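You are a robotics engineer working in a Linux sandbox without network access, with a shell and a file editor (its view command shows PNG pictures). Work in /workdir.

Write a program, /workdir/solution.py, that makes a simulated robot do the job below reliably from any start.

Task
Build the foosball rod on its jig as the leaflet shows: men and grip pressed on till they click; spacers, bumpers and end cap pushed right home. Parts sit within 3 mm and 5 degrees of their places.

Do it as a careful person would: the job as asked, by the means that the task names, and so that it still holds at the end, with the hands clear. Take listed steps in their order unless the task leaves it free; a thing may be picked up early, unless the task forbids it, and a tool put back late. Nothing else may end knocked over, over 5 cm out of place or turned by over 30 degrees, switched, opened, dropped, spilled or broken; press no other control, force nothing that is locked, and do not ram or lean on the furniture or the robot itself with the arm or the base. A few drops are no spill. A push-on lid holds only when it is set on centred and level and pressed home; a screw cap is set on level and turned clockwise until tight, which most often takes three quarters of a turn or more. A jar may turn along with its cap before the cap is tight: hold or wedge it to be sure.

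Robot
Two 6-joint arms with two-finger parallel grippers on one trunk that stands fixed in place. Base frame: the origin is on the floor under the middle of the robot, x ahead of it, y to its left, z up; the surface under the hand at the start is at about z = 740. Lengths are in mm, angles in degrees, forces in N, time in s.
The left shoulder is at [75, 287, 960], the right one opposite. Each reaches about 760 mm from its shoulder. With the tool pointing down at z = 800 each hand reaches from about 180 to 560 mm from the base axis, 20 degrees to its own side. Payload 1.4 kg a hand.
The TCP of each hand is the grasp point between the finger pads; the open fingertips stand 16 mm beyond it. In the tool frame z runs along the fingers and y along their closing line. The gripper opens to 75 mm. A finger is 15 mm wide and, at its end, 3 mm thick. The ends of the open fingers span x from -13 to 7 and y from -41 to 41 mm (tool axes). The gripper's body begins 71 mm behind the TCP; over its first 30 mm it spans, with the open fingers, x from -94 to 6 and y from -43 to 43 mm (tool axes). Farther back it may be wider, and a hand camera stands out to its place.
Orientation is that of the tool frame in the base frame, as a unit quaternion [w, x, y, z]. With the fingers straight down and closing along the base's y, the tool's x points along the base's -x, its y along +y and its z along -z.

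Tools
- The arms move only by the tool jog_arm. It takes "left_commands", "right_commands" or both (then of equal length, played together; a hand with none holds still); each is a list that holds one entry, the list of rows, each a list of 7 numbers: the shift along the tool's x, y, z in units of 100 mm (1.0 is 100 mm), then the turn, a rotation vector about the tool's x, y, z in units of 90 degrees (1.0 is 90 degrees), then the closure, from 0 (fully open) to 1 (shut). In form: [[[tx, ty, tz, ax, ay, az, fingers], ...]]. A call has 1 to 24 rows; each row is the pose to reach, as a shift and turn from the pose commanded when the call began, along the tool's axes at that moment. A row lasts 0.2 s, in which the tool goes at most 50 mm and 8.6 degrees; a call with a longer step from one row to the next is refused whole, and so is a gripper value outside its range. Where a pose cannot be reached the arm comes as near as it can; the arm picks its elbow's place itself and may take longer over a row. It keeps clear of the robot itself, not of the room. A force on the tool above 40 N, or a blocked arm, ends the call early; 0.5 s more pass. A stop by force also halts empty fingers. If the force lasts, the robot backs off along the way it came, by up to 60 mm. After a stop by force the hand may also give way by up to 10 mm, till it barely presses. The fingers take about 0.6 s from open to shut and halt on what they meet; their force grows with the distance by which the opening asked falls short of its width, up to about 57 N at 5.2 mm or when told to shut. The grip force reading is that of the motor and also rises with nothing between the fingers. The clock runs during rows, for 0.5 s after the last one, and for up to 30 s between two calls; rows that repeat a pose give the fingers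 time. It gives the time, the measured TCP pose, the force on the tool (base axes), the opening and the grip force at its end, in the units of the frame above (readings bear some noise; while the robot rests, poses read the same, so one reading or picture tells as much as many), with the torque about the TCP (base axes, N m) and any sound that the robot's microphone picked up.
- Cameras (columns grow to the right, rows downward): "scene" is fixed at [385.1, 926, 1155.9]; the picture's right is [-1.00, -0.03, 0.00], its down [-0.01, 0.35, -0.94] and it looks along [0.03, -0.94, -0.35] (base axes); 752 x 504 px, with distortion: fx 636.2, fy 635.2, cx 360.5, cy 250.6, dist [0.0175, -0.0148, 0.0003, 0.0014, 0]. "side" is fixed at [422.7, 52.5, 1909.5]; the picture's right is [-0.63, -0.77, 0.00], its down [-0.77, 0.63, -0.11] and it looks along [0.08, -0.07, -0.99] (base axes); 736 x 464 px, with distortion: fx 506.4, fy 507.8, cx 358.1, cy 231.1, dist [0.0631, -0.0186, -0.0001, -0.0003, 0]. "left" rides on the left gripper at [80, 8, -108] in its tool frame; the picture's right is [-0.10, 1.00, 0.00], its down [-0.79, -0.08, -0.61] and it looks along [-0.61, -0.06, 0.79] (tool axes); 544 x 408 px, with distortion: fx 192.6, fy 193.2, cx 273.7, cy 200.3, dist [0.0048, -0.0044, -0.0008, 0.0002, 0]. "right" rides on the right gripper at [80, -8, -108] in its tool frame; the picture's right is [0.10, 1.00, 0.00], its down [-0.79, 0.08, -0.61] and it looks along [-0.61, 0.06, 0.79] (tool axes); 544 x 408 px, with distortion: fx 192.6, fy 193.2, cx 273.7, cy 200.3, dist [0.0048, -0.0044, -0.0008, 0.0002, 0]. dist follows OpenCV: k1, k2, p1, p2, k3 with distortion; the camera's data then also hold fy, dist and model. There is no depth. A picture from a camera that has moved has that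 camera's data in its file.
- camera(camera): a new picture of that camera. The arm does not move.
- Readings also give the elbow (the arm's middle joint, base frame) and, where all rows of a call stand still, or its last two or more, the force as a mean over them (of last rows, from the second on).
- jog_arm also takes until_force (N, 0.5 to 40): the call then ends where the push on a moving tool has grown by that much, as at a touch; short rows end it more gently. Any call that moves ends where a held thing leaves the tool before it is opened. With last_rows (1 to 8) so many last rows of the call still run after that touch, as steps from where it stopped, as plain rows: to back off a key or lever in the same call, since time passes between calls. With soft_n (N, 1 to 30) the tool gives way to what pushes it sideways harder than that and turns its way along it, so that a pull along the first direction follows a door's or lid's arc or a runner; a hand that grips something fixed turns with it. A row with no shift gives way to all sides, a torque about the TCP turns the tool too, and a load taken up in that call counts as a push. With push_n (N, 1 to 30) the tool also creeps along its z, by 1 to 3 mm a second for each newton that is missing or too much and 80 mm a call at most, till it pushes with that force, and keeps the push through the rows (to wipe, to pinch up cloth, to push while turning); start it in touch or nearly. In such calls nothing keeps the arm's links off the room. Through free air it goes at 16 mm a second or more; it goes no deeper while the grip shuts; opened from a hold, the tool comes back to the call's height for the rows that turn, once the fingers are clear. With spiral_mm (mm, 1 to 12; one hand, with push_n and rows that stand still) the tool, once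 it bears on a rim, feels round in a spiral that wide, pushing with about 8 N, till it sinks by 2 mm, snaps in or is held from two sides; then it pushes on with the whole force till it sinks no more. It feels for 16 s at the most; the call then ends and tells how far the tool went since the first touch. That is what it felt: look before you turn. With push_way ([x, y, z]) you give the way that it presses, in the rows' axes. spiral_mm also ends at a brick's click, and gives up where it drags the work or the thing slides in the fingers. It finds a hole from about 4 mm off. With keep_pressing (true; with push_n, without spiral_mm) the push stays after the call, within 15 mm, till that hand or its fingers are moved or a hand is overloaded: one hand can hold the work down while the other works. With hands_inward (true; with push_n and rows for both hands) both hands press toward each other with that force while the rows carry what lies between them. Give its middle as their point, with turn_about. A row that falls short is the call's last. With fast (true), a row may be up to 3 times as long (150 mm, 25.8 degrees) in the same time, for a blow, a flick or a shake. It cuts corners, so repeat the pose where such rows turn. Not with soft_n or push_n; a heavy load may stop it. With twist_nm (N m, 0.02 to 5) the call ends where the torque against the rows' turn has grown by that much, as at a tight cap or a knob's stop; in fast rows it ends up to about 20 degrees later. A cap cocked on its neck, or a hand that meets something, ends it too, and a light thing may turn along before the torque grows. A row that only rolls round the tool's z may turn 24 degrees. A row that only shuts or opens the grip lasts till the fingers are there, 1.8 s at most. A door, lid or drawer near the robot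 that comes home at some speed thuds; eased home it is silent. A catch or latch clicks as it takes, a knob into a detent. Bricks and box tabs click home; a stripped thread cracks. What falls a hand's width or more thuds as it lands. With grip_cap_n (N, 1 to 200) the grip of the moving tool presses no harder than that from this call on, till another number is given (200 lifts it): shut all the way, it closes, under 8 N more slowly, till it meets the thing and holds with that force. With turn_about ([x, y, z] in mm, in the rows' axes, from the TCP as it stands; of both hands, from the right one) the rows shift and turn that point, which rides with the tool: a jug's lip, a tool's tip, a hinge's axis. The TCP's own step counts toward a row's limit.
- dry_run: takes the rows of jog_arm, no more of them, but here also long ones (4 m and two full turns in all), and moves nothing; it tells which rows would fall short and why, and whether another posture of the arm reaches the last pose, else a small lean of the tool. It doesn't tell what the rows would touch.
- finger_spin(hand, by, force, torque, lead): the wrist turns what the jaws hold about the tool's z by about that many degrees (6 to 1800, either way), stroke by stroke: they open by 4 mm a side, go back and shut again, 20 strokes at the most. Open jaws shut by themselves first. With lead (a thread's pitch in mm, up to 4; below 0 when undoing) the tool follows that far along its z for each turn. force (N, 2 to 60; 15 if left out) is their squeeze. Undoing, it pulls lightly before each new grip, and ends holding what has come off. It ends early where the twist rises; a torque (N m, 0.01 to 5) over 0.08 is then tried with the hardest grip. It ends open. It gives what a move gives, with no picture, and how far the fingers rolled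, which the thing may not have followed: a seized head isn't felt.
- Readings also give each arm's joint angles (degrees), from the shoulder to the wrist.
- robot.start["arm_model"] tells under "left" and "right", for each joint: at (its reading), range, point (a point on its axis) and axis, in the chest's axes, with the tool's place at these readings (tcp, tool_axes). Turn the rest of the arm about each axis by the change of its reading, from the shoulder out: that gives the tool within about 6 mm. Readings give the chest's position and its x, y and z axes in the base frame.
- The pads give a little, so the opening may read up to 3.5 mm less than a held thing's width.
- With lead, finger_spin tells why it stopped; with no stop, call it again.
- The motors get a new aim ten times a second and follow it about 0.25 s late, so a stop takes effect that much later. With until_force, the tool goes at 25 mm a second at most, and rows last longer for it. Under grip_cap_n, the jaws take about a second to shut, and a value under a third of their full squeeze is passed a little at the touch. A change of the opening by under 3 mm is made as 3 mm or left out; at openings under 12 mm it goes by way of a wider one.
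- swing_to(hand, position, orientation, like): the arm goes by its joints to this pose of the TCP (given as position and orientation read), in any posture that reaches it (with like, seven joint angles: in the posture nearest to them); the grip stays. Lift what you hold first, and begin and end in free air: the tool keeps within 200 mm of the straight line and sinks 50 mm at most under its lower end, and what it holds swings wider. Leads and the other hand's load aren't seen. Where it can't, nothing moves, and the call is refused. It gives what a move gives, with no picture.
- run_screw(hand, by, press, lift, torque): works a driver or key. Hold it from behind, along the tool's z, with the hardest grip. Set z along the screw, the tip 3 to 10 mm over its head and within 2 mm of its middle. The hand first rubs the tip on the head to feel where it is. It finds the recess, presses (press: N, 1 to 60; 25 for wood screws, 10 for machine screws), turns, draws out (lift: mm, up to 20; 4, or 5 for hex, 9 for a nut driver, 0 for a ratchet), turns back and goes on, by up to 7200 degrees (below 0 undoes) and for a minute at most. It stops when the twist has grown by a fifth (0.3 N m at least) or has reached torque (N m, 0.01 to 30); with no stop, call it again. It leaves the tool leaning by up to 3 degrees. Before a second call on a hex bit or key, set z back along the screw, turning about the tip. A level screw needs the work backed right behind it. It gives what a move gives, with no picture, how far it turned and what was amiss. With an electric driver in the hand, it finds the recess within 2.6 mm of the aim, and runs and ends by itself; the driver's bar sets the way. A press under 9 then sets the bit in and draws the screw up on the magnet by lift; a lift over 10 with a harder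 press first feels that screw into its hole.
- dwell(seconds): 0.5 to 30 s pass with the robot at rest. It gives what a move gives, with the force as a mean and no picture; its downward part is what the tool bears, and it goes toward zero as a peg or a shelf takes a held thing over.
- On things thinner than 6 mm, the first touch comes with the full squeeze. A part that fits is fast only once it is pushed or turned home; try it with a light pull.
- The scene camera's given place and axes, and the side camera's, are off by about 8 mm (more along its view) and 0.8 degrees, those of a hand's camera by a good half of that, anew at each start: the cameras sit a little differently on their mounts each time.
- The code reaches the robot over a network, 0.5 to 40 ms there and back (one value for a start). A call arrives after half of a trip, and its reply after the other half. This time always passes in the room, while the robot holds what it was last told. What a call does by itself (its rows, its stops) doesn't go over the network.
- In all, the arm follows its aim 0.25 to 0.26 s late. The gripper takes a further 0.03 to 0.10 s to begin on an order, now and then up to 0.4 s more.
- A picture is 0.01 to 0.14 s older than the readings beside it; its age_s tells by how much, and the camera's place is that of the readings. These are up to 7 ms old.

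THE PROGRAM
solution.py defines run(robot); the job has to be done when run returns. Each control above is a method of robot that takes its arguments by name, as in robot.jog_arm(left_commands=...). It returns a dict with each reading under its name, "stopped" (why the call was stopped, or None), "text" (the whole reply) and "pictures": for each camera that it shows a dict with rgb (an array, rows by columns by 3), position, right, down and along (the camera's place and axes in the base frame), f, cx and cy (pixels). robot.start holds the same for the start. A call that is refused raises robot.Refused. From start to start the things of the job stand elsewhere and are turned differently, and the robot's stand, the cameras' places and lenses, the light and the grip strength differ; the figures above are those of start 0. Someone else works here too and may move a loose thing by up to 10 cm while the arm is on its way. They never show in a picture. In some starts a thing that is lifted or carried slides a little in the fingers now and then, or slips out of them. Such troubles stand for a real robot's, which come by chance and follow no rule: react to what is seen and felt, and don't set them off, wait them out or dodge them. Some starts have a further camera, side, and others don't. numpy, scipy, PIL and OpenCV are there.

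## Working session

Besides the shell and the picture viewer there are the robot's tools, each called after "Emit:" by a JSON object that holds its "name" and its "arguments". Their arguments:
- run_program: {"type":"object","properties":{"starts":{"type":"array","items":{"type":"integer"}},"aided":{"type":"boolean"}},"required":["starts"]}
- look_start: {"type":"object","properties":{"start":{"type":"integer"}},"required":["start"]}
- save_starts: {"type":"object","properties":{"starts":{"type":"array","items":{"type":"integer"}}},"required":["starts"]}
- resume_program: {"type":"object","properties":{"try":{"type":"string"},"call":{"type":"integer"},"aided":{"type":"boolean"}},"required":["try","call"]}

Start 0 reads:
time: 0.0
left_position: [254.0, 99.5, 1011.0]
left_orientation: [0.002, 0.001, 1.0, -0.007]
left_ft_force: [-0.2, -0.9, -0.4]
left_torque: [0.04, -0.03, 0.0]
left_gripper_width: 74.9
left_gripper_force: 0.0
left_joint angles: [39.9, 8.2, 0.0, 88.7, 82.4, 89.5, 39.8]
left_elbow: [103.9, 263.1, 1221.1]
right_position: [338.3, -202.0, 970.3]
right_orientation: [-0.002, 0.0, 1.0, 0.003]
right_ft_force: [0.0, -0.7, 0.5]
right_torque: [0.02, 0.02, 0.02]
right_gripper_width: 74.9
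right_gripper_force: 0.0
right_joint angles: [16.7, 14.3, 0.0, 90.6, 75.2, 89.7, 16.7]
right_elbow: [141.9, -275.0, 1216.2]
chest position: [-0.1, 0.2, 960.0]
chest axes: [[1.0, -0.0004, 0.0], [0.0004, 1.0, 0.0], [0.0, 0.0, 1.0]]
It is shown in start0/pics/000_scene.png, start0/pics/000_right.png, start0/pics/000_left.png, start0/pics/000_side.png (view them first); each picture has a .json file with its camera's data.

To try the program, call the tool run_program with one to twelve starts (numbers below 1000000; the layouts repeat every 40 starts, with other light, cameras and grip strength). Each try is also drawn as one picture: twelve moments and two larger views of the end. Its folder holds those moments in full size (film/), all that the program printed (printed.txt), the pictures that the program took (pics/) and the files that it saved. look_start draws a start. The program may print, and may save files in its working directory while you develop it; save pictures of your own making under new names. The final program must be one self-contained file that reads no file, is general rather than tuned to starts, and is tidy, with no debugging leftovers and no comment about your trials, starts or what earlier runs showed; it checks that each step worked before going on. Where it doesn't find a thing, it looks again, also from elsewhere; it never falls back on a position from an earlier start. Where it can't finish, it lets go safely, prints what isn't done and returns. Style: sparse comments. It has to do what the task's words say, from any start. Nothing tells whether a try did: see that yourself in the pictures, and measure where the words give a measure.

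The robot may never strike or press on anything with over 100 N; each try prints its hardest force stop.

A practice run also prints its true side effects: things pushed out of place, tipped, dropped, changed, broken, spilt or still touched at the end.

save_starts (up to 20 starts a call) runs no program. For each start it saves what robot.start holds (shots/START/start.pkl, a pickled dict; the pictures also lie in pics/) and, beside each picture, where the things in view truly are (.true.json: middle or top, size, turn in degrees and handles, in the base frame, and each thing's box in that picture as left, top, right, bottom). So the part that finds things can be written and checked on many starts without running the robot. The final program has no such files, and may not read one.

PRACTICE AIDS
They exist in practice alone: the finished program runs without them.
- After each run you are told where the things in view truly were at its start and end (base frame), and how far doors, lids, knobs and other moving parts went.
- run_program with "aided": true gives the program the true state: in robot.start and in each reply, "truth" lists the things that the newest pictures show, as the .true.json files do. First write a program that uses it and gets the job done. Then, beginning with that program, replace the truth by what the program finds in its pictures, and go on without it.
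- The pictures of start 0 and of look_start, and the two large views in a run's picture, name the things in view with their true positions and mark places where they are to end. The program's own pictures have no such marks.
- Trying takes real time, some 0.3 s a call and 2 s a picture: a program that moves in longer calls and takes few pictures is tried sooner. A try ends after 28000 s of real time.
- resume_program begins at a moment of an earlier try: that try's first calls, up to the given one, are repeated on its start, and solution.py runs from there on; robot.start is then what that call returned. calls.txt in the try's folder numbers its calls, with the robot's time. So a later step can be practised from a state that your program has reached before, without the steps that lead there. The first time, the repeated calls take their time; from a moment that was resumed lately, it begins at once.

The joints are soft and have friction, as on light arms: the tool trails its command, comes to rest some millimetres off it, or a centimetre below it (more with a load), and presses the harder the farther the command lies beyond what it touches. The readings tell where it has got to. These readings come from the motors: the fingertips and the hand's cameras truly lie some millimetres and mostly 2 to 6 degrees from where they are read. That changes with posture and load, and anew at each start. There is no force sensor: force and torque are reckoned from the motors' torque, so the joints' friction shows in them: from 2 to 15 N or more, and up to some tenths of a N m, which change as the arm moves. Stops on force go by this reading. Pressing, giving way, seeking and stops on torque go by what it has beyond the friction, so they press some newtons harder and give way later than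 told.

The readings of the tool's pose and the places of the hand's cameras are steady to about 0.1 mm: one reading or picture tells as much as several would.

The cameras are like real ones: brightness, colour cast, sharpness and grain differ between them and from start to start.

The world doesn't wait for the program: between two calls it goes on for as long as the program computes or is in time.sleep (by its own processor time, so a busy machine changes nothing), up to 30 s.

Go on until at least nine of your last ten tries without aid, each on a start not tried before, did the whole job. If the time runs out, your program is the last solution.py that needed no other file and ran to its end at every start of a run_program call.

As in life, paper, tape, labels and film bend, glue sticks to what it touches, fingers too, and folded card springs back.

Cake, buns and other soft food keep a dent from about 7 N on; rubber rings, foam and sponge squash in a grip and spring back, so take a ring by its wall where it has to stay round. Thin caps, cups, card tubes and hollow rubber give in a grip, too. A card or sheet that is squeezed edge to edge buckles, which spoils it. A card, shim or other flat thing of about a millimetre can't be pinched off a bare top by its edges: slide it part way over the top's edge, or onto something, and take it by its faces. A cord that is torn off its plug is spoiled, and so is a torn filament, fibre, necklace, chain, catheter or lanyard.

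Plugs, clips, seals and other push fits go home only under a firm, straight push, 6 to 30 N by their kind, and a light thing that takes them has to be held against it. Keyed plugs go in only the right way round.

```bash
cd /workdir; ls -laR . | head -50; for f in start0/pics/*.json; do echo $f; cat $f; echo; done; nproc; free -g; python3 -c "import numpy, scipy, cv2, PIL; print(numpy.__version__, scipy.__version__, cv2.__version__, PIL.__version__)"
```

```text
.:
total 16
drwxr-xr-x  4 agent agent 4096 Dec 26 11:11 .
drwxr-xr-x 22 root  root  4096 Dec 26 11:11 ..
drwxr-xr-x  2 agent agent 4096 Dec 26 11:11 pics
drwxr-xr-x  3 agent agent 4096 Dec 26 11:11 start0

./pics:
total 8
drwxr-xr-x 2 agent agent 4096 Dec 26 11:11 .
drwxr-xr-x 4 agent agent 4096 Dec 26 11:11 ..

./start0:
total 12
drwxr-xr-x 3 agent agent 4096 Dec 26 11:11 .
drwxr-xr-x 4 agent agent 4096 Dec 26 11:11 ..
drwxr-xr-x 2 agent agent 4096 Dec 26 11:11 pics

./start0/pics:
total 1688
drwxr-xr-x 2 agent agent   4096 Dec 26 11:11 .
drwxr-xr-x 3 agent agent   4096 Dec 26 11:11 ..
-rw-r--r-- 1 agent agent    273 Jan  1  1970 000_left.json
-rw-r--r-- 1 agent agent 299407 Jan  1  1970 000_left.png
-rw-r--r-- 1 agent agent    275 Jan  1  1970 000_right.json
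-rw-r--r-- 1 agent agent 277597 Jan  1  1970 000_right.png
-rw-r--r-- 1 agent agent    274 Jan  1  1970 000_scene.json
-rw-r--r-- 1 agent agent 544078 Jan  1  1970 000_scene.png
-rw-r--r-- 1 agent agent    275 Jan  1  1970 000_side.json
-rw-r--r-- 1 agent agent 576989 Jan  1  1970 000_side.png
start0/pics/000_left.json
{"position": [173.8, 109.0, 1117.8], "right": [0.099, 0.995, -0.0137], "down": [0.784, -0.0695, 0.6169], "along": [0.6128, -0.0717, -0.787], "f": 192.6, "cx": 273.7, "cy": 200.3, "fy": 193.2, "dist": [0.0048, -0.0044, -0.0008, 0.0002, 0], "model": "radial", "age_s": 0.052}
start0/pics/000_right.json
{"position": [258.0, -209.8, 1078.7], "right": [-0.0974, 0.9953, 0.0052], "down": [0.7888, 0.074, 0.6101], "along": [0.6068, 0.0635, -0.7924], "f": 192.6, "cx": 273.7, "cy": 200.3, "fy": 193.2, "dist": [0.0048, -0.0044, -0.0008, 0.0002, 0], "model": "radial", "age_s": 0.047}
start0/pics/000_scene.json
{"position": [385.1, 926.0, 1155.9], "right": [-0.9995, -0.031, 0.0], "down": [-0.0108, 0.3484, -0.9373], "along": [0.0291, -0.9368, -0.3486], "f": 636.2, "cx": 360.5, "cy": 250.6, "fy": 635.2, "dist": [0.0175, -0.0148, 0.0003, 0.0014, 0], "model": "radial", "age_s": 0.099}
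start0/pics/000_side.json
{"position": [422.7, 52.5, 1909.5], "right": [-0.6335, -0.7738, 0.0], "down": [-0.7694, 0.6299, -0.1058], "along": [0.0819, -0.067, -0.9944], "f": 506.4, "cx": 358.1, "cy": 231.1, "fy": 507.8, "dist": [0.0631, -0.0186, -0.0001, -0.0003, 0], "model": "radial", "age_s": 0.101}
2
               total        used        free      shared  buff/cache   available
Mem:               3           0           3           0           0           3
Swap:              0           0           0
2.3.5 1.16.1 4.12.0 12.3.0
```

View /workdir/start0/pics/000_scene.png

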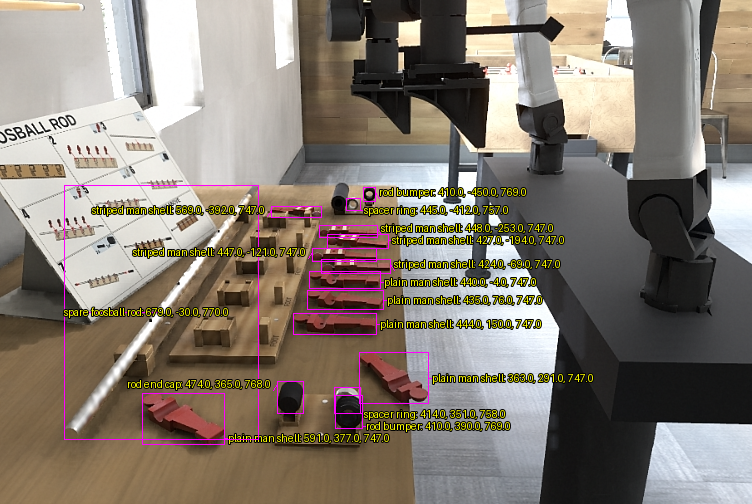

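View /workdir/start0/pics/000_right.png

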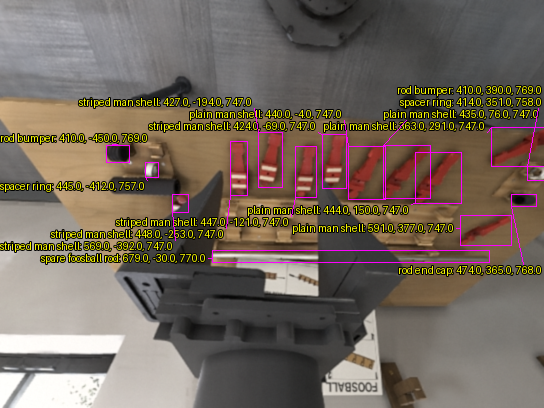

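View /workdir/start0/pics/000_left.png

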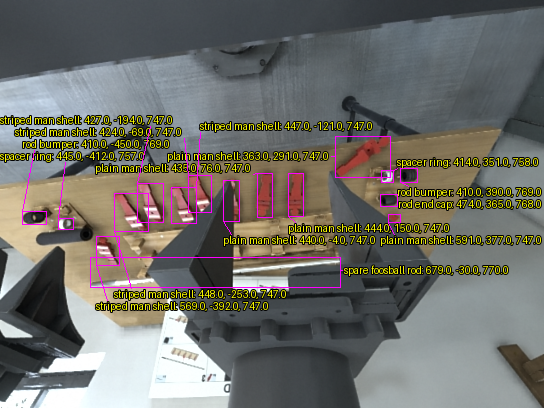

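View /workdir/start0/pics/000_side.png

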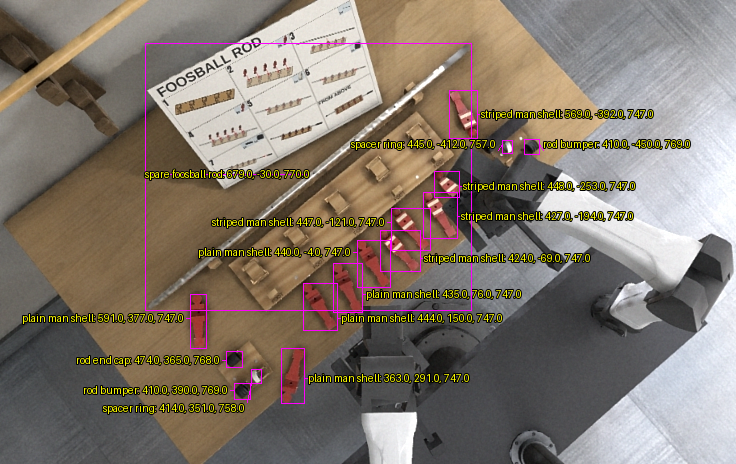

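Emit:
{"name": "save_starts", "arguments": {"starts": [0,1,2,3,4,5,6,7,8,9,10,11,12,13,14,15,16,17,18,19]}}

```text
shots/0: start.pkl, pics/000_scene.true.json, pics/000_right.true.json, pics/000_left.true.json, pics/000_side.true.json
shots/1: start.pkl, pics/000_scene.true.json, pics/000_right.true.json, pics/000_left.true.json, pics/000_side.true.json
shots/2: start.pkl, pics/000_scene.true.json, pics/000_right.true.json, pics/000_left.true.json, pics/000_side.true.json
shots/3: start.pkl, pics/000_scene.true.json, pics/000_right.true.json, pics/000_left.true.json, pics/000_side.true.json
shots/4: start.pkl, pics/000_scene.true.json, pics/000_right.true.json, pics/000_left.true.json, pics/000_side.true.json
shots/5: start.pkl, pics/000_scene.true.json, pics/000_right.true.json, pics/000_left.true.json, pics/000_side.true.json
shots/6: start.pkl, pics/000_scene.true.json, pics/000_right.true.json, pics/000_left.true.json, pics/000_side.true.json
shots/7: start.pkl, pics/000_scene.true.json, pics/000_right.true.json, pics/000_left.true.json, pics/000_side.true.json
shots/8: start.pkl, pics/000_scene.true.json, pics/000_right.true.json, pics/000_left.true.json, pics/000_side.true.json
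shots/9: start.pkl, pics/000_scene.true.json, pics/000_right.true.json, pics/000_left.true.json, pics/000_side.true.json
shots/10: start.pkl, pics/000_scene.true.json, pics/000_right.true.json, pics/000_left.true.json, pics/000_side.true.json
shots/11: start.pkl, pics/000_scene.true.json, pics/000_right.true.json, pics/000_left.true.json, pics/000_side.true.json
shots/12: start.pkl, pics/000_scene.true.json, pics/000_right.true.json, pics/000_left.true.json, pics/000_side.true.json
shots/13: start.pkl, pics/000_scene.true.json, pics/000_right.true.json, pics/000_left.true.json, pics/000_side.true.json
shots/14: start.pkl, pics/000_scene.true.json, pics/000_right.true.json, pics/000_left.true.json, pics/000_side.true.json
shots/15: start.pkl, pics/000_scene.true.json, pics/000_right.true.json, pics/000_left.true.json, pics/000_side.true.json
shots/16: start.pkl, pics/000_scene.true.json, pics/000_right.true.json, pics/000_left.true.json, pics/000_side.true.json
shots/17: start.pkl, pics/000_scene.true.json, pics/000_right.true.json, pics/000_left.true.json, pics/000_side.true.json
shots/18: start.pkl, pics/000_scene.true.json, pics/000_right.true.json, pics/000_left.true.json, pics/000_side.true.json
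shots/19: start.pkl, pics/000_scene.true.json, pics/000_right.true.json, pics/000_left.true.json, pics/000_side.true.json
```

```bash
cd /workdir; ls -la shots/0 shots/0/pics; cat shots/0/pics/000_side.true.json; echo; python3 -c "
import pickle
d=pickle.load(open('shots/0/start.pkl','rb'))
for k,v in d.items():
    if k=='pictures':
        for c,p in v.items(): print(c,{kk:(vv if kk!='rgb' else vv.shape) for kk,vv in p.items()})
    else: print(k,':',v)
"
```

```text
shots/0:
total 3432
drwxr-xr-x  3 agent agent    4096 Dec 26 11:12 .
drwxr-xr-x 22 agent agent    4096 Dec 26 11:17 ..
drwxr-xr-x  2 agent agent    4096 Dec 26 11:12 pics
-rw-r--r--  1 agent agent 3498751 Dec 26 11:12 start.pkl

shots/0/pics:
total 1668
drwxr-xr-x 2 agent agent   4096 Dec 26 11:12 .
drwxr-xr-x 3 agent agent   4096 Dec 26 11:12 ..
-rw-r--r-- 1 agent agent    273 Jan  1  1970 000_left.json
-rw-r--r-- 1 agent agent 283852 Jan  1  1970 000_left.png
-rw-r--r-- 1 agent agent   2813 Jan  1  1970 000_left.true.json
-rw-r--r-- 1 agent agent    275 Jan  1  1970 000_right.json
-rw-r--r-- 1 agent agent 262256 Jan  1  1970 000_right.png
-rw-r--r-- 1 agent agent   2819 Jan  1  1970 000_right.true.json
-rw-r--r-- 1 agent agent    274 Jan  1  1970 000_scene.json
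-rw-r--r-- 1 agent agent 536697 Jan  1  1970 000_scene.png
-rw-r--r-- 1 agent agent   2818 Jan  1  1970 000_scene.true.json
-rw-r--r-- 1 agent agent    275 Jan  1  1970 000_side.json
-rw-r--r-- 1 agent agent 572839 Jan  1  1970 000_side.png
-rw-r--r-- 1 agent agent   2817 Jan  1  1970 000_side.true.json
{"time_s": 0.0, "things": [{"name": "plain man shell", "centre": [363.0, 291.0, 747.0], "size": [30.0, 116.0, 14.0], "yaw": 36.0, "tilt": 0, "foot_top_z": [740.0, 754.0], "box": [281, 348, 304, 403]}, {"name": "plain man shell", "centre": [444.0, 150.0, 747.0], "size": [30.0, 116.0, 14.0], "yaw": -96.0, "tilt": 0, "foot_top_z": [740.0, 754.0], "box": [303, 283, 337, 330]}, {"name": "plain man shell", "centre": [591.0, 377.0, 747.0], "size": [30.0, 116.0, 14.0], "yaw": -125.0, "tilt": 0, "foot_top_z": [740.0, 754.0], "box": [190, 294, 206, 348]}, {"name": "plain man shell", "centre": [435.0, 76.0, 747.0], "size": [30.0, 116.0, 14.0], "yaw": -104.0, "tilt": 0, "foot_top_z": [740.0, 754.0], "box": [333, 263, 362, 312]}, {"name": "plain man shell", "centre": [440.0, -4.0, 747.0], "size": [30.0, 116.0, 14.0], "yaw": -99.0, "tilt": 0, "foot_top_z": [740.0, 754.0], "box": [357, 240, 390, 287]}, {"name": "spare foosball rod", "centre": [679.0, -30.0, 770.0], "size": [25.0, 16.0, 930.0], "yaw": 0.0, "tilt": 90, "foot_top_z": [757.0, 783.0], "box": [145, 43, 471, 310]}, {"name": "spacer ring", "centre": [414.0, 351.0, 758.0], "size": [27.0, 27.0, 10.0], "yaw": 172.0, "tilt": 90, "foot_top_z": [744.0, 771.0], "box": [251, 369, 261, 383]}, {"name": "rod bumper", "centre": [410.0, 390.0, 769.0], "size": [28.0, 28.0, 20.0], "yaw": -28.0, "tilt": 90, "foot_top_z": [755.0, 783.0], "box": [234, 383, 250, 399]}, {"name": "rod end cap", "centre": [474.0, 365.0, 768.0], "size": [25.0, 25.0,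 26.0], "yaw": 90.0, "tilt": 90, "foot_top_z": [756.0, 781.0], "box": [226, 351, 242, 367]}, {"name": "spacer ring", "centre": [445.0, -412.0, 757.0], "size": [27.0, 27.0, 10.0], "yaw": 166.0, "tilt": 90, "foot_top_z": [741.0, 774.0], "box": [502, 140, 512, 153]}, {"name": "rod bumper", "centre": [410.0, -450.0, 769.0], "size": [28.0, 28.0, 20.0], "yaw": 24.0, "tilt": 90, "foot_top_z": [755.0, 783.0], "box": [524, 139, 539, 154]}, {"name": "striped man shell", "centre": [424.0, -69.0, 747.0], "size": [30.0, 116.0, 14.0], "yaw": -87.0, "tilt": 0, "foot_top_z": [740.0, 754.0], "box": [380, 230, 420, 271]}, {"name": "striped man shell", "centre": [447.0, -121.0, 747.0], "size": [30.0, 116.0, 14.0], "yaw": -90.0, "tilt": 0, "foot_top_z": [740.0, 754.0], "box": [391, 208, 430, 250]}, {"name": "striped man shell", "centre": [427.0, -194.0, 747.0], "size": [30.0, 116.0, 14.0], "yaw": -99.0, "tilt": 0, "foot_top_z": [740.0, 754.0], "box": [423, 192, 457, 238]}, {"name": "striped man shell", "centre": [448.0, -253.0, 747.0], "size": [30.0, 116.0, 14.0], "yaw": -89.0, "tilt": 0, "foot_top_z": [740.0, 754.0], "box": [434, 171, 459, 197]}, {"name": "striped man shell", "centre": [569.0, -392.0, 747.0], "size": [30.0, 116.0, 14.0], "yaw": 74.0, "tilt": 0, "foot_top_z": [740.0, 754.0], "box": [449, 90, 477, 138]}]}
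stopped : None
text : time: 0.0
left_position: [254.0, 99.5, 1011.0]
left_orientation: [0.002, 0.001, 1.0, -0.007]
left_ft_force: [-0.2, -0.9, -0.4]
left_torque: [0.04, -0.03, 0.0]
left_gripper_width: 74.9
left_gripper_force: 0.0
left_joint angles: [39.9, 8.2, 0.0, 88.7, 82.4, 89.5, 39.8]
left_elbow: [103.9, 263.1, 1221.1]
right_position: [338.3, -202.0, 970.3]
right_orientation: [-0.002, 0.0, 1.0, 0.003]
right_ft_force: [0.0, -0.7, 0.5]
right_torque: [0.02, 0.02, 0.02]
right_gripper_width: 74.9
right_gripper_force: 0.0
right_joint angles: [16.7, 14.3, 0.0, 90.6, 75.2, 89.7, 16.7]
right_elbow: [141.9, -275.0, 1216.2]
chest position: [-0.1, 0.2, 960.0]
chest axes: [[1.0, -0.0004, 0.0], [0.0004, 1.0, 0.0], [0.0, 0.0, 1.0]]
time : 0.0
left_position : [254.0, 99.5, 1011.0]
left_orientation : [0.002, 0.001, 1.0, -0.007]
left_ft_force : [-0.2, -0.9, -0.4]
left_torque : [0.04, -0.03, 0.0]
left_gripper_width : 74.9
left_gripper_force : 0.0
left_joint angles : [39.9, 8.2, 0.0, 88.7, 82.4, 89.5, 39.8]
left_elbow : [103.9, 263.1, 1221.1]
right_position : [338.3, -202.0, 970.3]
right_orientation : [-0.002, 0.0, 1.0, 0.003]
right_ft_force : [0.0, -0.7, 0.5]
right_torque : [0.02, 0.02, 0.02]
right_gripper_width : 74.9
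right_gripper_force : 0.0
right_joint angles : [16.7, 14.3, 0.0, 90.6, 75.2, 89.7, 16.7]
right_elbow : [141.9, -275.0, 1216.2]
chest position : [-0.1, 0.2, 960.0]
chest axes : [[1.0, -0.0004, 0.0], [0.0004, 1.0, 0.0], [0.0, 0.0, 1.0]]
scene {'position': array([ 385.1,  926. , 1155.9]), 'right': array([-0.9995, -0.031 ,  0.    ]), 'down': array([-0.0108,  0.3484, -0.9373]), 'along': array([ 0.0291, -0.9368, -0.3486]), 'f': 636.2, 'cx': 360.5, 'cy': 250.6, 'fy': 635.2, 'dist': array([ 0.0175, -0.0148,  0.0003,  0.0014,  0.    ]), 'model': 'radial', 'age_s': 0.099, 'rgb': (504, 752, 3)}
right {'position': array([ 258. , -209.8, 1078.7]), 'right': array([-0.0974,  0.9953,  0.0052]), 'down': array([0.7888, 0.074 , 0.6101]), 'along': array([ 0.6068,  0.0635, -0.7924]), 'f': 192.6, 'cx': 273.7, 'cy': 200.3, 'fy': 193.2, 'dist': array([ 0.0048, -0.0044, -0.0008,  0.0002,  0.    ]), 'model': 'radial', 'age_s': 0.047, 'rgb': (408, 544, 3)}
left {'position': array([ 173.8,  109. , 1117.8]), 'right': array([ 0.099 ,  0.995 , -0.0137]), 'down': array([ 0.784 , -0.0695,  0.6169]), 'along': array([ 0.6128, -0.0717, -0.787 ]), 'f': 192.6, 'cx': 273.7, 'cy': 200.3, 'fy': 193.2, 'dist': array([ 0.0048, -0.0044, -0.0008,  0.0002,  0.    ]), 'model': 'radial', 'age_s': 0.052, 'rgb': (408, 544, 3)}
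side {'position': array([ 422.7,   52.5, 1909.5]), 'right': array([-0.6335, -0.7738,  0.    ]), 'down': array([-0.7694,  0.6299, -0.1058]), 'along': array([ 0.0819, -0.067 , -0.9944]), 'f': 506.4, 'cx': 358.1, 'cy': 231.1, 'fy': 507.8, 'dist': array([ 0.0631, -0.0186, -0.0001, -0.0003,  0.    ]), 'model': 'radial', 'age_s': 0.101, 'rgb': (464, 736, 3)}
arm_model : {'left': {'at': [39.86, 8.2, 0.0, 88.73, 82.36, 89.53, 39.8], 'range': [[-148.0, 173.0], [-88.0, 118.0], [0.0, 0.0], [2.0, 175.0], [-88.0, 88.0], [2.0, 178.0], [-118.0, 118.0]], 'point': [[60.0, 300.0, -40.9], [75.3, 287.2, 0.0], [75.3, 287.2, 0.0], [104.2, 263.0, 261.3], [296.5, 102.5, 291.3], [327.5, 76.7, 217.8], [297.4, 101.5, 182.0]], 'axis': [[0.0, 0.0, -1.0], [0.6409, 0.7677, 0.0], [0.0, 0.0, 0.0], [0.6409, 0.7677, 0.0], [0.6409, 0.7677, 0.0], [0.7676, -0.6408, 0.0124], [-0.0042, 0.0142, 0.9999]], 'slides': [False, False, False, False, False, False, False], 'tcp': [253.9, 99.6, 50.8], 'tool_axes': [[-1.0, 0.0011, -0.0042], [0.0011, 0.9999, -0.0142], [0.0042, -0.0142, -0.9999]]}, 'right': {'at': [16.75, 14.33, 0.0, 90.65, 75.15, 89.67, 16.74], 'range': [[-148.0, 173.0], [-88.0, 118.0], [0.0, 0.0], [2.0, 175.0], [-88.0, 88.0], [2.0, 178.0], [-118.0, 118.0]], 'point': [[60.0, -300.0, -40.9], [79.1, -294.2, 0.0], [79.1, -294.2, 0.0], [141.7, -275.4, 255.8], [383.2, -202.7, 250.4], [420.9, -191.4, 176.4], [382.9, -202.6, 141.1]], 'axis': [[0.0, 0.0, 1.0], [-0.2881, 0.9576, 0.0], [0.0, 0.0, 0.0], [-0.2881, 0.9576, 0.0], [-0.2881, 0.9576, 0.0], [-0.9576, -0.2881, 0.0022], [-0.0038, 0.0049, -1.0]], 'slides': [False, False, False, False, False, False, False], 'tcp': [338.4, -202.0, 10.3], 'tool_axes': [[-1.0, 0.0, 0.0038], [0.0, 1.0, 0.0049], [-0.0038, 0.0049, -1.0]]}}
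```

Emit:
{"name": "save_starts", "arguments": {"starts": [20,21,22,23,24,25,26,27,28,29,30,31,32,33,34,35,36,37,38,39]}}

```text
shots/20: start.pkl, pics/000_scene.true.json, pics/000_right.true.json, pics/000_left.true.json, pics/000_side.true.json
shots/21: start.pkl, pics/000_scene.true.json, pics/000_right.true.json, pics/000_left.true.json, pics/000_side.true.json
shots/22: start.pkl, pics/000_scene.true.json, pics/000_right.true.json, pics/000_left.true.json, pics/000_side.true.json
shots/23: start.pkl, pics/000_scene.true.json, pics/000_right.true.json, pics/000_left.true.json, pics/000_side.true.json
shots/24: start.pkl, pics/000_scene.true.json, pics/000_right.true.json, pics/000_left.true.json, pics/000_side.true.json
shots/25: start.pkl, pics/000_scene.true.json, pics/000_right.true.json, pics/000_left.true.json, pics/000_side.true.json
shots/26: start.pkl, pics/000_scene.true.json, pics/000_right.true.json, pics/000_left.true.json, pics/000_side.true.json
shots/27: start.pkl, pics/000_scene.true.json, pics/000_right.true.json, pics/000_left.true.json, pics/000_side.true.json
shots/28: start.pkl, pics/000_scene.true.json, pics/000_right.true.json, pics/000_left.true.json, pics/000_side.true.json
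shots/29: start.pkl, pics/000_scene.true.json, pics/000_right.true.json, pics/000_left.true.json, pics/000_side.true.json
shots/30: start.pkl, pics/000_scene.true.json, pics/000_right.true.json, pics/000_left.true.json, pics/000_side.true.json
shots/31: start.pkl, pics/000_scene.true.json, pics/000_right.true.json, pics/000_left.true.json, pics/000_side.true.json
shots/32: start.pkl, pics/000_scene.true.json, pics/000_right.true.json, pics/000_left.true.json, pics/000_side.true.json
shots/33: start.pkl, pics/000_scene.true.json, pics/000_right.true.json, pics/000_left.true.json, pics/000_side.true.json
shots/34: start.pkl, pics/000_scene.true.json, pics/000_right.true.json, pics/000_left.true.json, pics/000_side.true.json
shots/35: start.pkl, pics/000_scene.true.json, pics/000_right.true.json, pics/000_left.true.json, pics/000_side.true.json
shots/36: start.pkl, pics/000_scene.true.json, pics/000_right.true.json, pics/000_left.true.json, pics/000_side.true.json
shots/37: start.pkl, pics/000_scene.true.json, pics/000_right.true.json, pics/000_left.true.json, pics/000_side.true.json
shots/38: start.pkl, pics/000_scene.true.json, pics/000_right.true.json, pics/000_left.true.json, pics/000_side.true.json
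shots/39: start.pkl, pics/000_scene.true.json, pics/000_right.true.json, pics/000_left.true.json, pics/000_side.true.json
```

```bash
cd /workdir; mkdir -p v; cat > crop.py <<'E'
import sys, cv2
def crop(src,x0,y0,x1,y1,s,out):
    im=cv2.imread(src)[y0:y1,x0:x1]
    cv2.imwrite(out,cv2.resize(im,None,fx=s,fy=s,interpolation=cv2.INTER_CUBIC))
if __name__=='__main__':
    a=sys.argv
    crop(a[1],*map(int,a[2:6]),float(a[6]),a[7])
E
python3 crop.py shots/0/pics/000_side.png 130 0 580 440 2.6 v/a.png; python3 crop.py shots/0/pics/000_scene.png 0 80 450 480 2.8 v/b.png
```

```text
(no output)
```

View /workdir/v/a.png

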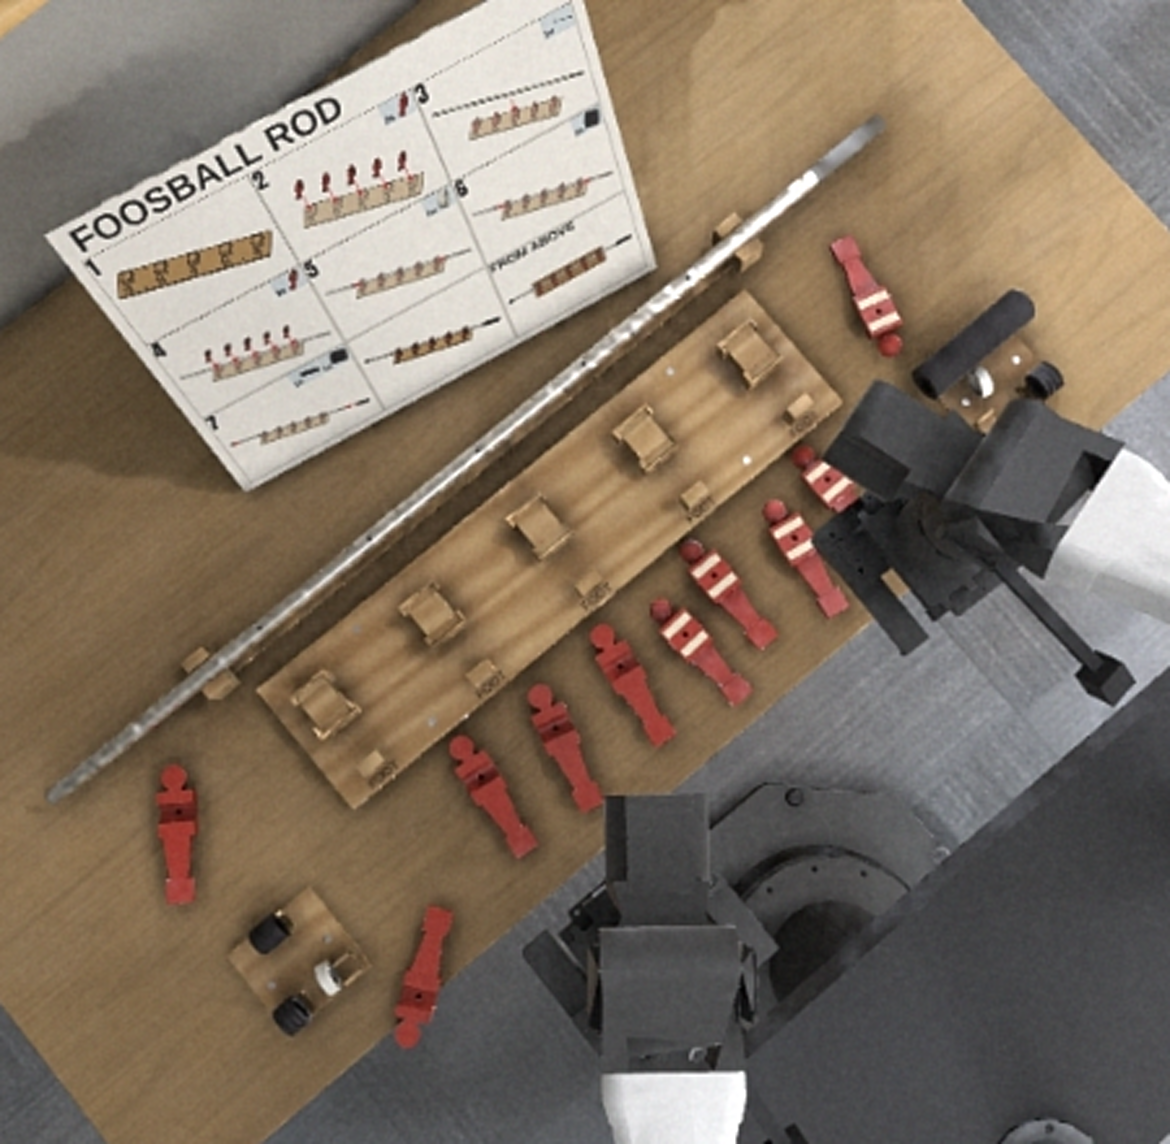

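View /workdir/v/b.png

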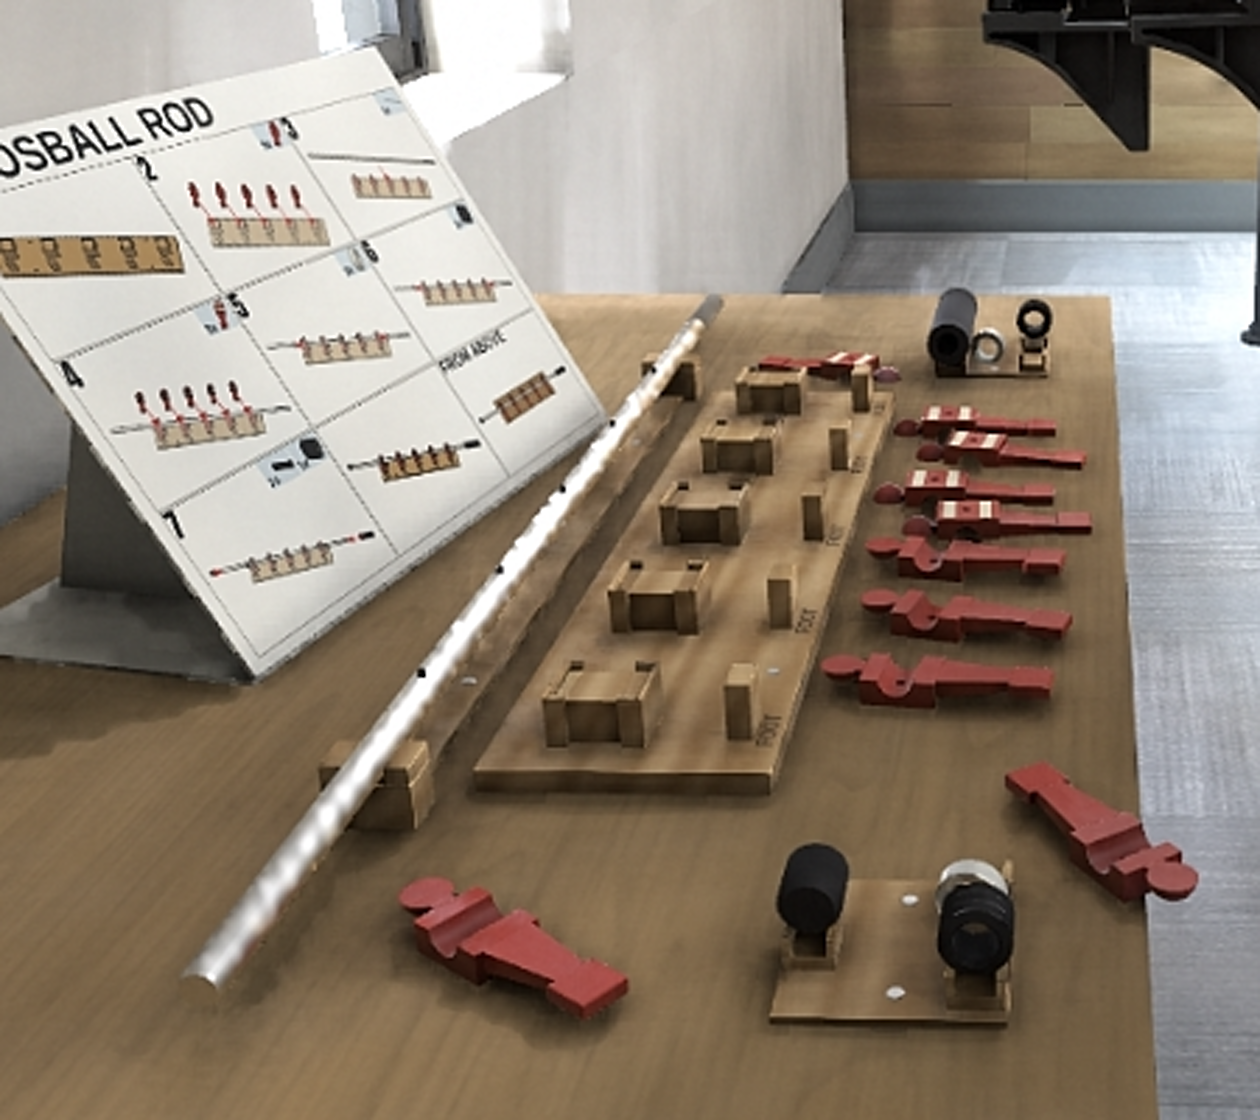

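```bash
cd /workdir; python3 - <<'E'
import json,glob,pickle
for s in range(40):
    things={}
    for c in ['side','scene','left','right']:
        try: d=json.load(open(f'shots/{s}/pics/000_{c}.true.json'))
        except: continue
        for t in d['things']:
            things[(t['name'],tuple(t['centre']))]=t
    st=pickle.load(open(f'shots/{s}/start.pkl','rb'))
    print('START',s,list(st['pictures']),st['left_position'],st['right_position'],st['chest position'])
    by={}
    for (n,c),t in things.items():
        by.setdefault(n,[]).append((*[int(x) for x in c],int(t['yaw']),t['tilt']))
    if s<12:
        for n in sorted(by): print('   ',n,sorted(by[n],key=lambda a:-a[1]))
    else:
        print('   ',by['spare foosball rod'], by.get('spacer ring'))
E
```

```text
START 0 ['scene', 'right', 'left', 'side'] [254.0, 99.5, 1011.0] [338.3, -202.0, 970.3] [-0.1, 0.2, 960.0]
    plain man shell [(591, 377, 747, -125, 0), (363, 291, 747, 36, 0), (444, 150, 747, -96, 0), (435, 76, 747, -104, 0), (440, -4, 747, -99, 0)]
    rod bumper [(410, 390, 769, -28, 90), (410, -450, 769, 24, 90)]
    rod end cap [(474, 365, 768, 90, 90)]
    spacer ring [(414, 351, 758, 172, 90), (445, -412, 757, 166, 90)]
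    spare foosball rod [(679, -30, 770, 0, 90)]
    striped man shell [(424, -69, 747, -87, 0), (447, -121, 747, -90, 0), (427, -194, 747, -99, 0), (448, -253, 747, -89, 0), (569, -392, 747, 74, 0)]
START 1 ['scene', 'right', 'left', 'side'] [324.7, 222.9, 989.7] [265.7, -63.1, 970.2] [-0.3, -0.0, 960.1]
    plain man shell [(531, 542, 747, 100, 0), (429, 357, 747, -172, 0), (349, 354, 747, 157, 0), (374, 227, 747, 100, 0), (399, 135, 747, -85, 0)]
    rod bumper [(360, 540, 769, -28, 90), (360, -300, 769, 24, 90)]
    rod end cap [(424, 515, 768, 90, 90)]
    spacer ring [(360, 485, 769, 180, 90), (360, -245, 769, 0, 90)]
    spare foosball rod [(629, 120, 770, 0, 90)]
    striped man shell [(367, 51, 747, -86, 0), (376, -23, 747, -87, 0), (381, -92, 747, -79, 0), (382, -169, 747, -83, 0), (522, -279, 747, 132, 0)]
START 2 ['scene', 'right', 'left', 'side'] [286.5, 427.4, 967.7] [342.2, -194.6, 970.3] [-0.1, -0.0, 960.0]
    plain man shell [(578, 373, 747, 141, 0), (442, 186, 747, -21, 0), (419, 91, 747, 90, 0), (452, 21, 747, -90, 0), (439, -61, 747, -71, 0)]
    rod bumper [(472, 355, 758, 35, 90), (438, -478, 758, 11, 90)]
    rod end cap [(474, 315, 768, 90, 90)]
    spacer ring [(443, 315, 749, 78, 180), (410, -445, 769, 0, 90)]
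    spare foosball rod [(679, -80, 770, 0, 90)]
    striped man shell [(452, -130, 747, -92, 0), (449, -195, 747, -90, 0), (443, -245, 747, -90, 0), (426, -309, 747, -83, 0), (603, -535, 747, 29, 0)]
START 3 ['scene', 'right', 'left', 'side'] [268.7, 449.8, 968.1] [335.7, -206.9, 970.4] [0.0, -0.0, 960.2]
    plain man shell [(608, 488, 747, -64, 0), (614, 330, 747, 129, 0), (481, 161, 747, 123, 0), (472, 76, 747, -87, 0), (502, 3, 747, -90, 0)]
    rod bumper [(460, 386, 769, 137, 90), (495, -458, 758, 180, 90)]
    rod end cap [(524, 365, 768, 90, 90)]
    spacer ring [(460, 335, 769, 180, 90), (460, -395, 769, 0, 90)]
    spare foosball rod [(729, -30, 770, 0, 90)]
    striped man shell [(479, -64, 747, -110, 0), (463, -203, 747, 98, 0), (477, -310, 747, -84, 0), (431, -435, 747, 11, 0), (651, -470, 747, -21, 0)]
START 4 ['scene', 'right', 'left', 'side'] [301.5, 393.2, 969.3] [309.2, -244.8, 1018.5] [0.0, 0.1, 960.0]
    plain man shell [(493, 313, 747, -156, 0), (335, 209, 747, -82, 0), (329, 101, 747, -102, 0), (336, 26, 747, -93, 0), (332, -43, 747, -82, 0)]
    rod bumper [(320, 298, 760, -78, 37), (307, -495, 770, 158, 100)]
    rod end cap [(374, 315, 768, 90, 90)]
    spacer ring [(338, 280, 757, 18, 90), (310, -445, 769, 0, 90)]
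    spare foosball rod [(579, -80, 770, 0, 90)]
    striped man shell [(341, -113, 747, -84, 0), (344, -186, 747, -88, 0), (341, -277, 747, -91, 0), (288, -381, 747, -28, 0), (311, -600, 747, 8, 0)]
START 5 ['scene', 'right', 'left', 'side'] [317.0, 103.8, 971.0] [298.6, -149.5, 970.3] [0.0, -0.1, 960.1]
    plain man shell [(592, 408, 747, -40, 0), (456, 288, 747, 12, 0), (423, 186, 747, -80, 0), (435, 105, 747, -96, 0), (429, 35, 747, -84, 0)]
    rod bumper [(394, 411, 753, -112, 15), (410, -400, 769, 24, 90)]
    rod end cap [(474, 415, 768, 90, 90)]
    spacer ring [(410, 385, 769, 180, 90), (410, -345, 769, 0, 90)]
    spare foosball rod [(679, 20, 770, 0, 90)]
    striped man shell [(443, -46, 747, -85, 0), (431, -113, 747, -78, 0), (434, -219, 747, -81, 0), (575, -322, 747, 100, 0), (565, -438, 747, 23, 0)]
START 6 ['scene', 'right', 'left', 'side'] [263.2, 459.8, 969.8] [306.6, -130.2, 970.5] [0.1, 0.0, 960.0]
    plain man shell [(623, 479, 747, -144, 0), (642, 303, 747, 81, 0), (498, 232, 747, -105, 0), (481, 103, 747, -58, 0), (481, 18, 747, -84, 0)]
    rod bumper [(509, 394, 758, 0, 90), (458, -458, 771, -51, 81)]
    rod end cap [(524, 365, 768, 90, 90)]
    spacer ring [(464, 353, 758, 176, 90), (460, -390, 769, 1, 90)]
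    spare foosball rod [(729, -30, 770, 0, 90)]
    striped man shell [(478, -50, 747, -95, 0), (479, -140, 747, 85, 0), (487, -251, 747, -105, 0), (425, -424, 747, 8, 0), (601, -427, 747, 148, 0)]
START 7 ['scene', 'right', 'left', 'side'] [274.6, 448.2, 967.8] [248.7, -477.7, 969.4] [0.1, 0.1, 960.1]
    plain man shell [(608, 461, 747, 153, 0), (633, 304, 747, 106, 0), (494, 201, 747, 27, 0), (480, 103, 747, -92, 0), (487, 43, 747, -77, 0)]
    rod bumper [(460, 390, 769, -28, 90), (460, -450, 769, 24, 90)]
    rod end cap [(524, 367, 768, -180, 90)]
    spacer ring [(460, 335, 769, 180, 90), (477, -413, 758, -7, 90)]
    spare foosball rod [(729, -30, 770, 0, 90)]
    striped man shell [(468, -75, 747, -78, 0), (485, -142, 747, -89, 0), (470, -193, 747, -88, 0), (495, -273, 747, -81, 0), (664, -446, 747, 176, 0)]
START 8 ['scene', 'right', 'left', 'side'] [306.9, 249.1, 970.7] [271.3, -30.6, 970.0] [-0.1, 0.1, 960.3]
    plain man shell [(554, 558, 747, 167, 0), (382, 401, 747, 47, 0), (373, 279, 747, -95, 0), (388, 216, 747, -90, 0), (375, 164, 747, -96, 0)]
    rod bumper [(400, 540, 758, -8, 90), (357, -338, 754, 114, 90)]
    rod end cap [(424, 515, 768, 90, 90)]
    spacer ring [(364, 510, 749, 101, 180), (360, -245, 769, 0, 90)]
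    spare foosball rod [(629, 120, 770, 0, 90)]
    striped man shell [(381, 91, 747, -85, 0), (391, -13, 747, -89, 0), (352, -92, 747, 53, 0), (396, -180, 747, 99, 0), (536, -271, 747, 129, 0)]
START 9 ['scene', 'right', 'left', 'side'] [281.0, 434.0, 1006.9] [343.6, -195.0, 970.4] [-0.1, -0.0, 959.9]
    plain man shell [(637, 334, 747, -11, 0), (506, 229, 747, -98, 0), (478, 157, 747, -93, 0), (445, 57, 747, 163, 0), (479, -96, 747, -77, 0)]
    rod bumper [(460, 340, 769, -28, 90), (460, -500, 769, 24, 90)]
    rod end cap [(524, 315, 768, 90, 90)]
    spacer ring [(466, 303, 758, -162, 90), (460, -445, 769, 0, 90)]
    spare foosball rod [(729, -80, 770, 0, 90)]
    striped man shell [(481, -165, 747, -90, 0), (487, -254, 747, -83, 0), (497, -335, 747, -91, 0), (667, -425, 747, 81, 0), (417, -435, 747, -1, 0)]
START 10 ['scene', 'right', 'left', 'side'] [249.3, 473.0, 1015.1] [309.8, -122.6, 970.5] [-0.2, 0.0, 960.0]
    plain man shell [(560, 411, 747, -111, 0), (476, 326, 747, -83, 0), (457, 240, 747, 77, 0), (484, 166, 747, -76, 0), (494, 105, 747, -92, 0)]
    rod bumper [(489, 506, 754, 40, 180), (460, -350, 769, 24, 90)]
    rod end cap [(524, 465, 768, 90, 90)]
    spacer ring [(460, 435, 769, 180, 90), (460, -295, 769, 0, 90)]
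    spare foosball rod [(729, 70, 770, 0, 90)]
    striped man shell [(486, 41, 747, 81, 0), (462, -54, 747, -143, 0), (492, -150, 747, -94, 0), (477, -216, 747, -95, 0), (629, -334, 747, 35, 0)]
START 11 ['scene', 'right', 'left', 'side'] [300.1, 146.6, 970.9] [260.1, -83.6, 1017.1] [0.1, 0.1, 960.1]
    plain man shell [(517, 448, 747, 97, 0), (495, 343, 747, 112, 0), (392, 234, 747, 105, 0), (388, 145, 747, -91, 0), (371, 51, 747, -91, 0)]
    rod bumper [(360, 440, 769, -28, 90), (360, -400, 769, 24, 90)]
    rod end cap [(424, 415, 768, 90, 90)]
    spacer ring [(373, 401, 758, -180, 90), (365, -361, 758, 5, 90)]
    spare foosball rod [(629, 20, 770, 0, 90)]
    striped man shell [(379, -14, 747, -94, 0), (381, -91, 747, -92, 0), (395, -152, 747, -102, 0), (390, -250, 747, -80, 0), (551, -349, 747, 139, 0)]
START 12 ['scene', 'right', 'left', 'side'] [271.3, 33.3, 1001.5] [331.6, -214.2, 970.4] [0.1, -0.1, 960.1]
    [(629, -80, 770, 0, 90)] [(360, 285, 769, 180, 90), (373, -460, 758, 13, 90)]
START 13 ['scene', 'right', 'left', 'side'] [264.7, 459.0, 968.1] [296.3, -155.0, 970.6] [-0.0, 0.0, 959.9]
    [(679, -30, 770, 0, 90)] [(410, 335, 769, 180, 90), (410, -395, 769, 0, 90)]
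START 14 ['scene', 'right', 'left', 'side'] [298.0, 257.1, 1025.9] [271.2, -32.3, 970.0] [-0.3, -0.0, 959.9]
    [(629, 120, 770, 0, 90)] [(360, 485, 769, 180, 90), (362, -266, 758, -5, 90)]
START 15 ['scene', 'right', 'left', 'side'] [365.5, 207.4, 970.2] [310.3, -120.8, 970.5] [0.1, -0.0, 959.9]
    [(679, -30, 770, 0, 90)] [(443, 329, 758, 176, 90), (410, -395, 769, 0, 90)]
START 16 ['scene', 'right', 'left', 'side'] [306.9, 129.8, 1001.3] [309.1, -123.0, 971.0] [-0.1, 0.1, 960.2]
    [(679, 20, 770, 0, 90)] [(414, 401, 758, -174, 90), (428, -362, 758, 0, 90)]
START 17 ['scene', 'right', 'left', 'side'] [318.7, 102.3, 970.7] [260.4, -466.3, 968.8] [0.1, 0.1, 960.0]
    [(729, -80, 770, 0, 90)] [(460, 285, 769, 180, 90), (460, -445, 769, 0, 90)]
START 18 ['scene', 'right', 'left', 'side'] [284.6, 431.3, 996.7] [320.6, -229.2, 970.5] [0.1, -0.0, 959.9]
    [(729, -80, 770, 0, 90)] [(460, 285, 769, 180, 90), (460, -445, 769, 0, 90)]
START 19 ['scene', 'right', 'left', 'side'] [307.0, 129.2, 1003.3] [298.1, -148.4, 1023.4] [-0.0, 0.2, 960.0]
    [(729, -30, 770, 0, 90)] [(460, 335, 769, 180, 90), (460, -395, 769, 0, 90)]
START 20 ['scene', 'right', 'left', 'side'] [328.3, 220.2, 970.0] [289.1, -418.4, 994.3] [-0.1, 0.1, 960.1]
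    [(679, 70, 770, 0, 90)] [(410, 435, 769, 180, 90), (421, -312, 758, 11, 90)]
START 21 ['scene', 'right', 'left', 'side'] [297.6, 151.1, 970.6] [303.0, -137.4, 1016.2] [0.1, 0.2, 960.0]
    [(679, -30, 770, 0, 90)] [(410, 335, 769, 180, 90), (410, -395, 769, 0, 90)]
START 22 ['scene', 'right', 'left', 'side'] [337.9, 203.1, 970.1] [266.2, -59.6, 993.3] [0.1, -0.0, 960.0]
    [(679, 120, 770, 0, 90)] [(428, 505, 758, 177, 90), (410, -245, 769, 0, 90)]
START 23 ['scene', 'right', 'left', 'side'] [309.6, 121.5, 970.9] [316.1, -108.1, 970.5] [0.1, 0.1, 959.9]
    [(579, 20, 770, 0, 90)] [(310, 387, 769, 0, 90), (310, -347, 769, 61, 91)]
START 24 ['scene', 'right', 'left', 'side'] [298.7, 148.9, 999.8] [314.4, -105.9, 970.1] [0.1, 0.2, 960.0]
    [(629, 20, 770, 0, 90)] [(360, 385, 769, 180, 90), (360, -345, 769, 0, 90)]
START 25 ['scene', 'right', 'left', 'side'] [296.1, 154.2, 970.4] [347.0, -187.2, 970.0] [-0.1, -0.1, 960.0]
    [(579, 20, 770, 0, 90)] [(310, 385, 769, 180, 90), (339, -393, 749, 143, 180)]
START 26 ['scene', 'right', 'left', 'side'] [280.1, 178.4, 1008.4] [267.4, -54.0, 970.2] [0.3, -0.0, 960.1]
    [(579, 70, 770, 0, 90)] [(310, 435, 769, 180, 90), (332, -316, 758, 164, 90)]
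START 27 ['scene', 'right', 'left', 'side'] [296.6, 152.2, 1016.0] [308.9, -125.2, 970.4] [0.1, 0.2, 959.9]
    [(629, 20, 770, 0, 90)] [(360, 385, 769, 180, 90), (360, -345, 769, 0, 90)]
START 28 ['scene', 'right', 'left', 'side'] [264.0, 71.5, 1003.4] [317.3, -233.5, 996.6] [-0.1, 0.1, 959.9]
    [(579, -80, 770, 0, 90)] [(310, 285, 769, 180, 90), (310, -445, 769, 0, 90)]
START 29 ['scene', 'right', 'left', 'side'] [293.2, 263.4, 970.5] [264.0, -69.2, 970.4] [-0.0, 0.0, 960.0]
    [(729, 120, 770, 0, 90)] [(460, 485, 769, 180, 90), (460, -245, 769, 0, 90)]
START 30 ['scene', 'right', 'left', 'side'] [331.8, 216.2, 971.4] [265.4, -63.2, 970.1] [0.1, 0.0, 959.7]
    [(629, 70, 770, 0, 90)] [(361, 433, 769, -41, 85), (376, -312, 758, 16, 90)]
START 31 ['scene', 'right', 'left', 'side'] [268.5, 52.7, 971.1] [289.5, -166.0, 1024.3] [-0.0, -0.0, 960.1]
    [(629, -80, 770, 0, 90)] [(360, 285, 769, 180, 90), (360, -445, 769, 0, 90)]
START 32 ['scene', 'right', 'left', 'side'] [290.0, 417.5, 969.6] [223.4, -503.7, 1005.9] [-0.0, 0.0, 959.9]
    [(729, -80, 770, 0, 90)] [(460, 285, 769, 180, 90), (462, -461, 758, 0, 90)]
START 33 ['scene', 'right', 'left', 'side'] [286.4, 424.4, 1005.3] [229.3, -495.1, 1018.1] [-0.1, -0.1, 960.0]
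    [(779, -80, 770, 0, 90)] [(510, 285, 769, 180, 90), (510, -450, 769, 7, 90)]
START 34 ['scene', 'right', 'left', 'side'] [306.2, 136.6, 1008.4] [297.8, -149.7, 1027.0] [0.1, 0.1, 960.2]
    [(629, -30, 770, 0, 90)] [(360, 335, 769, 180, 90), (360, -395, 769, 0, 90)]
START 35 ['scene', 'right', 'left', 'side'] [291.0, 165.1, 1008.0] [311.8, -112.4, 970.5] [-0.1, 0.2, 960.0]
    [(679, 20, 770, 0, 90)] [(410, 380, 769, -180, 90), (418, -363, 758, 3, 90)]
START 36 ['scene', 'right', 'left', 'side'] [289.9, 421.0, 967.5] [306.6, -248.5, 970.9] [0.1, 0.1, 960.2]
    [(679, -80, 770, 0, 90)] [(416, 296, 757, -128, 47), (446, -464, 758, -177, 90)]
START 37 ['scene', 'right', 'left', 'side'] [283.8, 176.2, 996.1] [274.7, -442.7, 968.5] [0.1, -0.0, 960.2]
    [(679, 20, 770, 0, 90)] [(410, 385, 769, 180, 90), (418, -368, 758, -9, 90)]
START 38 ['scene', 'right', 'left', 'side'] [304.6, 134.9, 970.7] [299.4, -147.7, 970.3] [0.0, 0.1, 960.0]
    [(679, -30, 770, 0, 90)] [(432, 353, 758, 179, 90), (410, -395, 769, 0, 90)]
START 39 ['scene', 'right', 'left', 'side'] [318.5, 236.7, 1003.4] [267.7, -54.3, 970.0] [-0.1, 0.0, 960.0]
    [(629, 70, 770, 0, 90)] [(360, 435, 769, 180, 90), (360, -295, 769, 0, 90)]
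```

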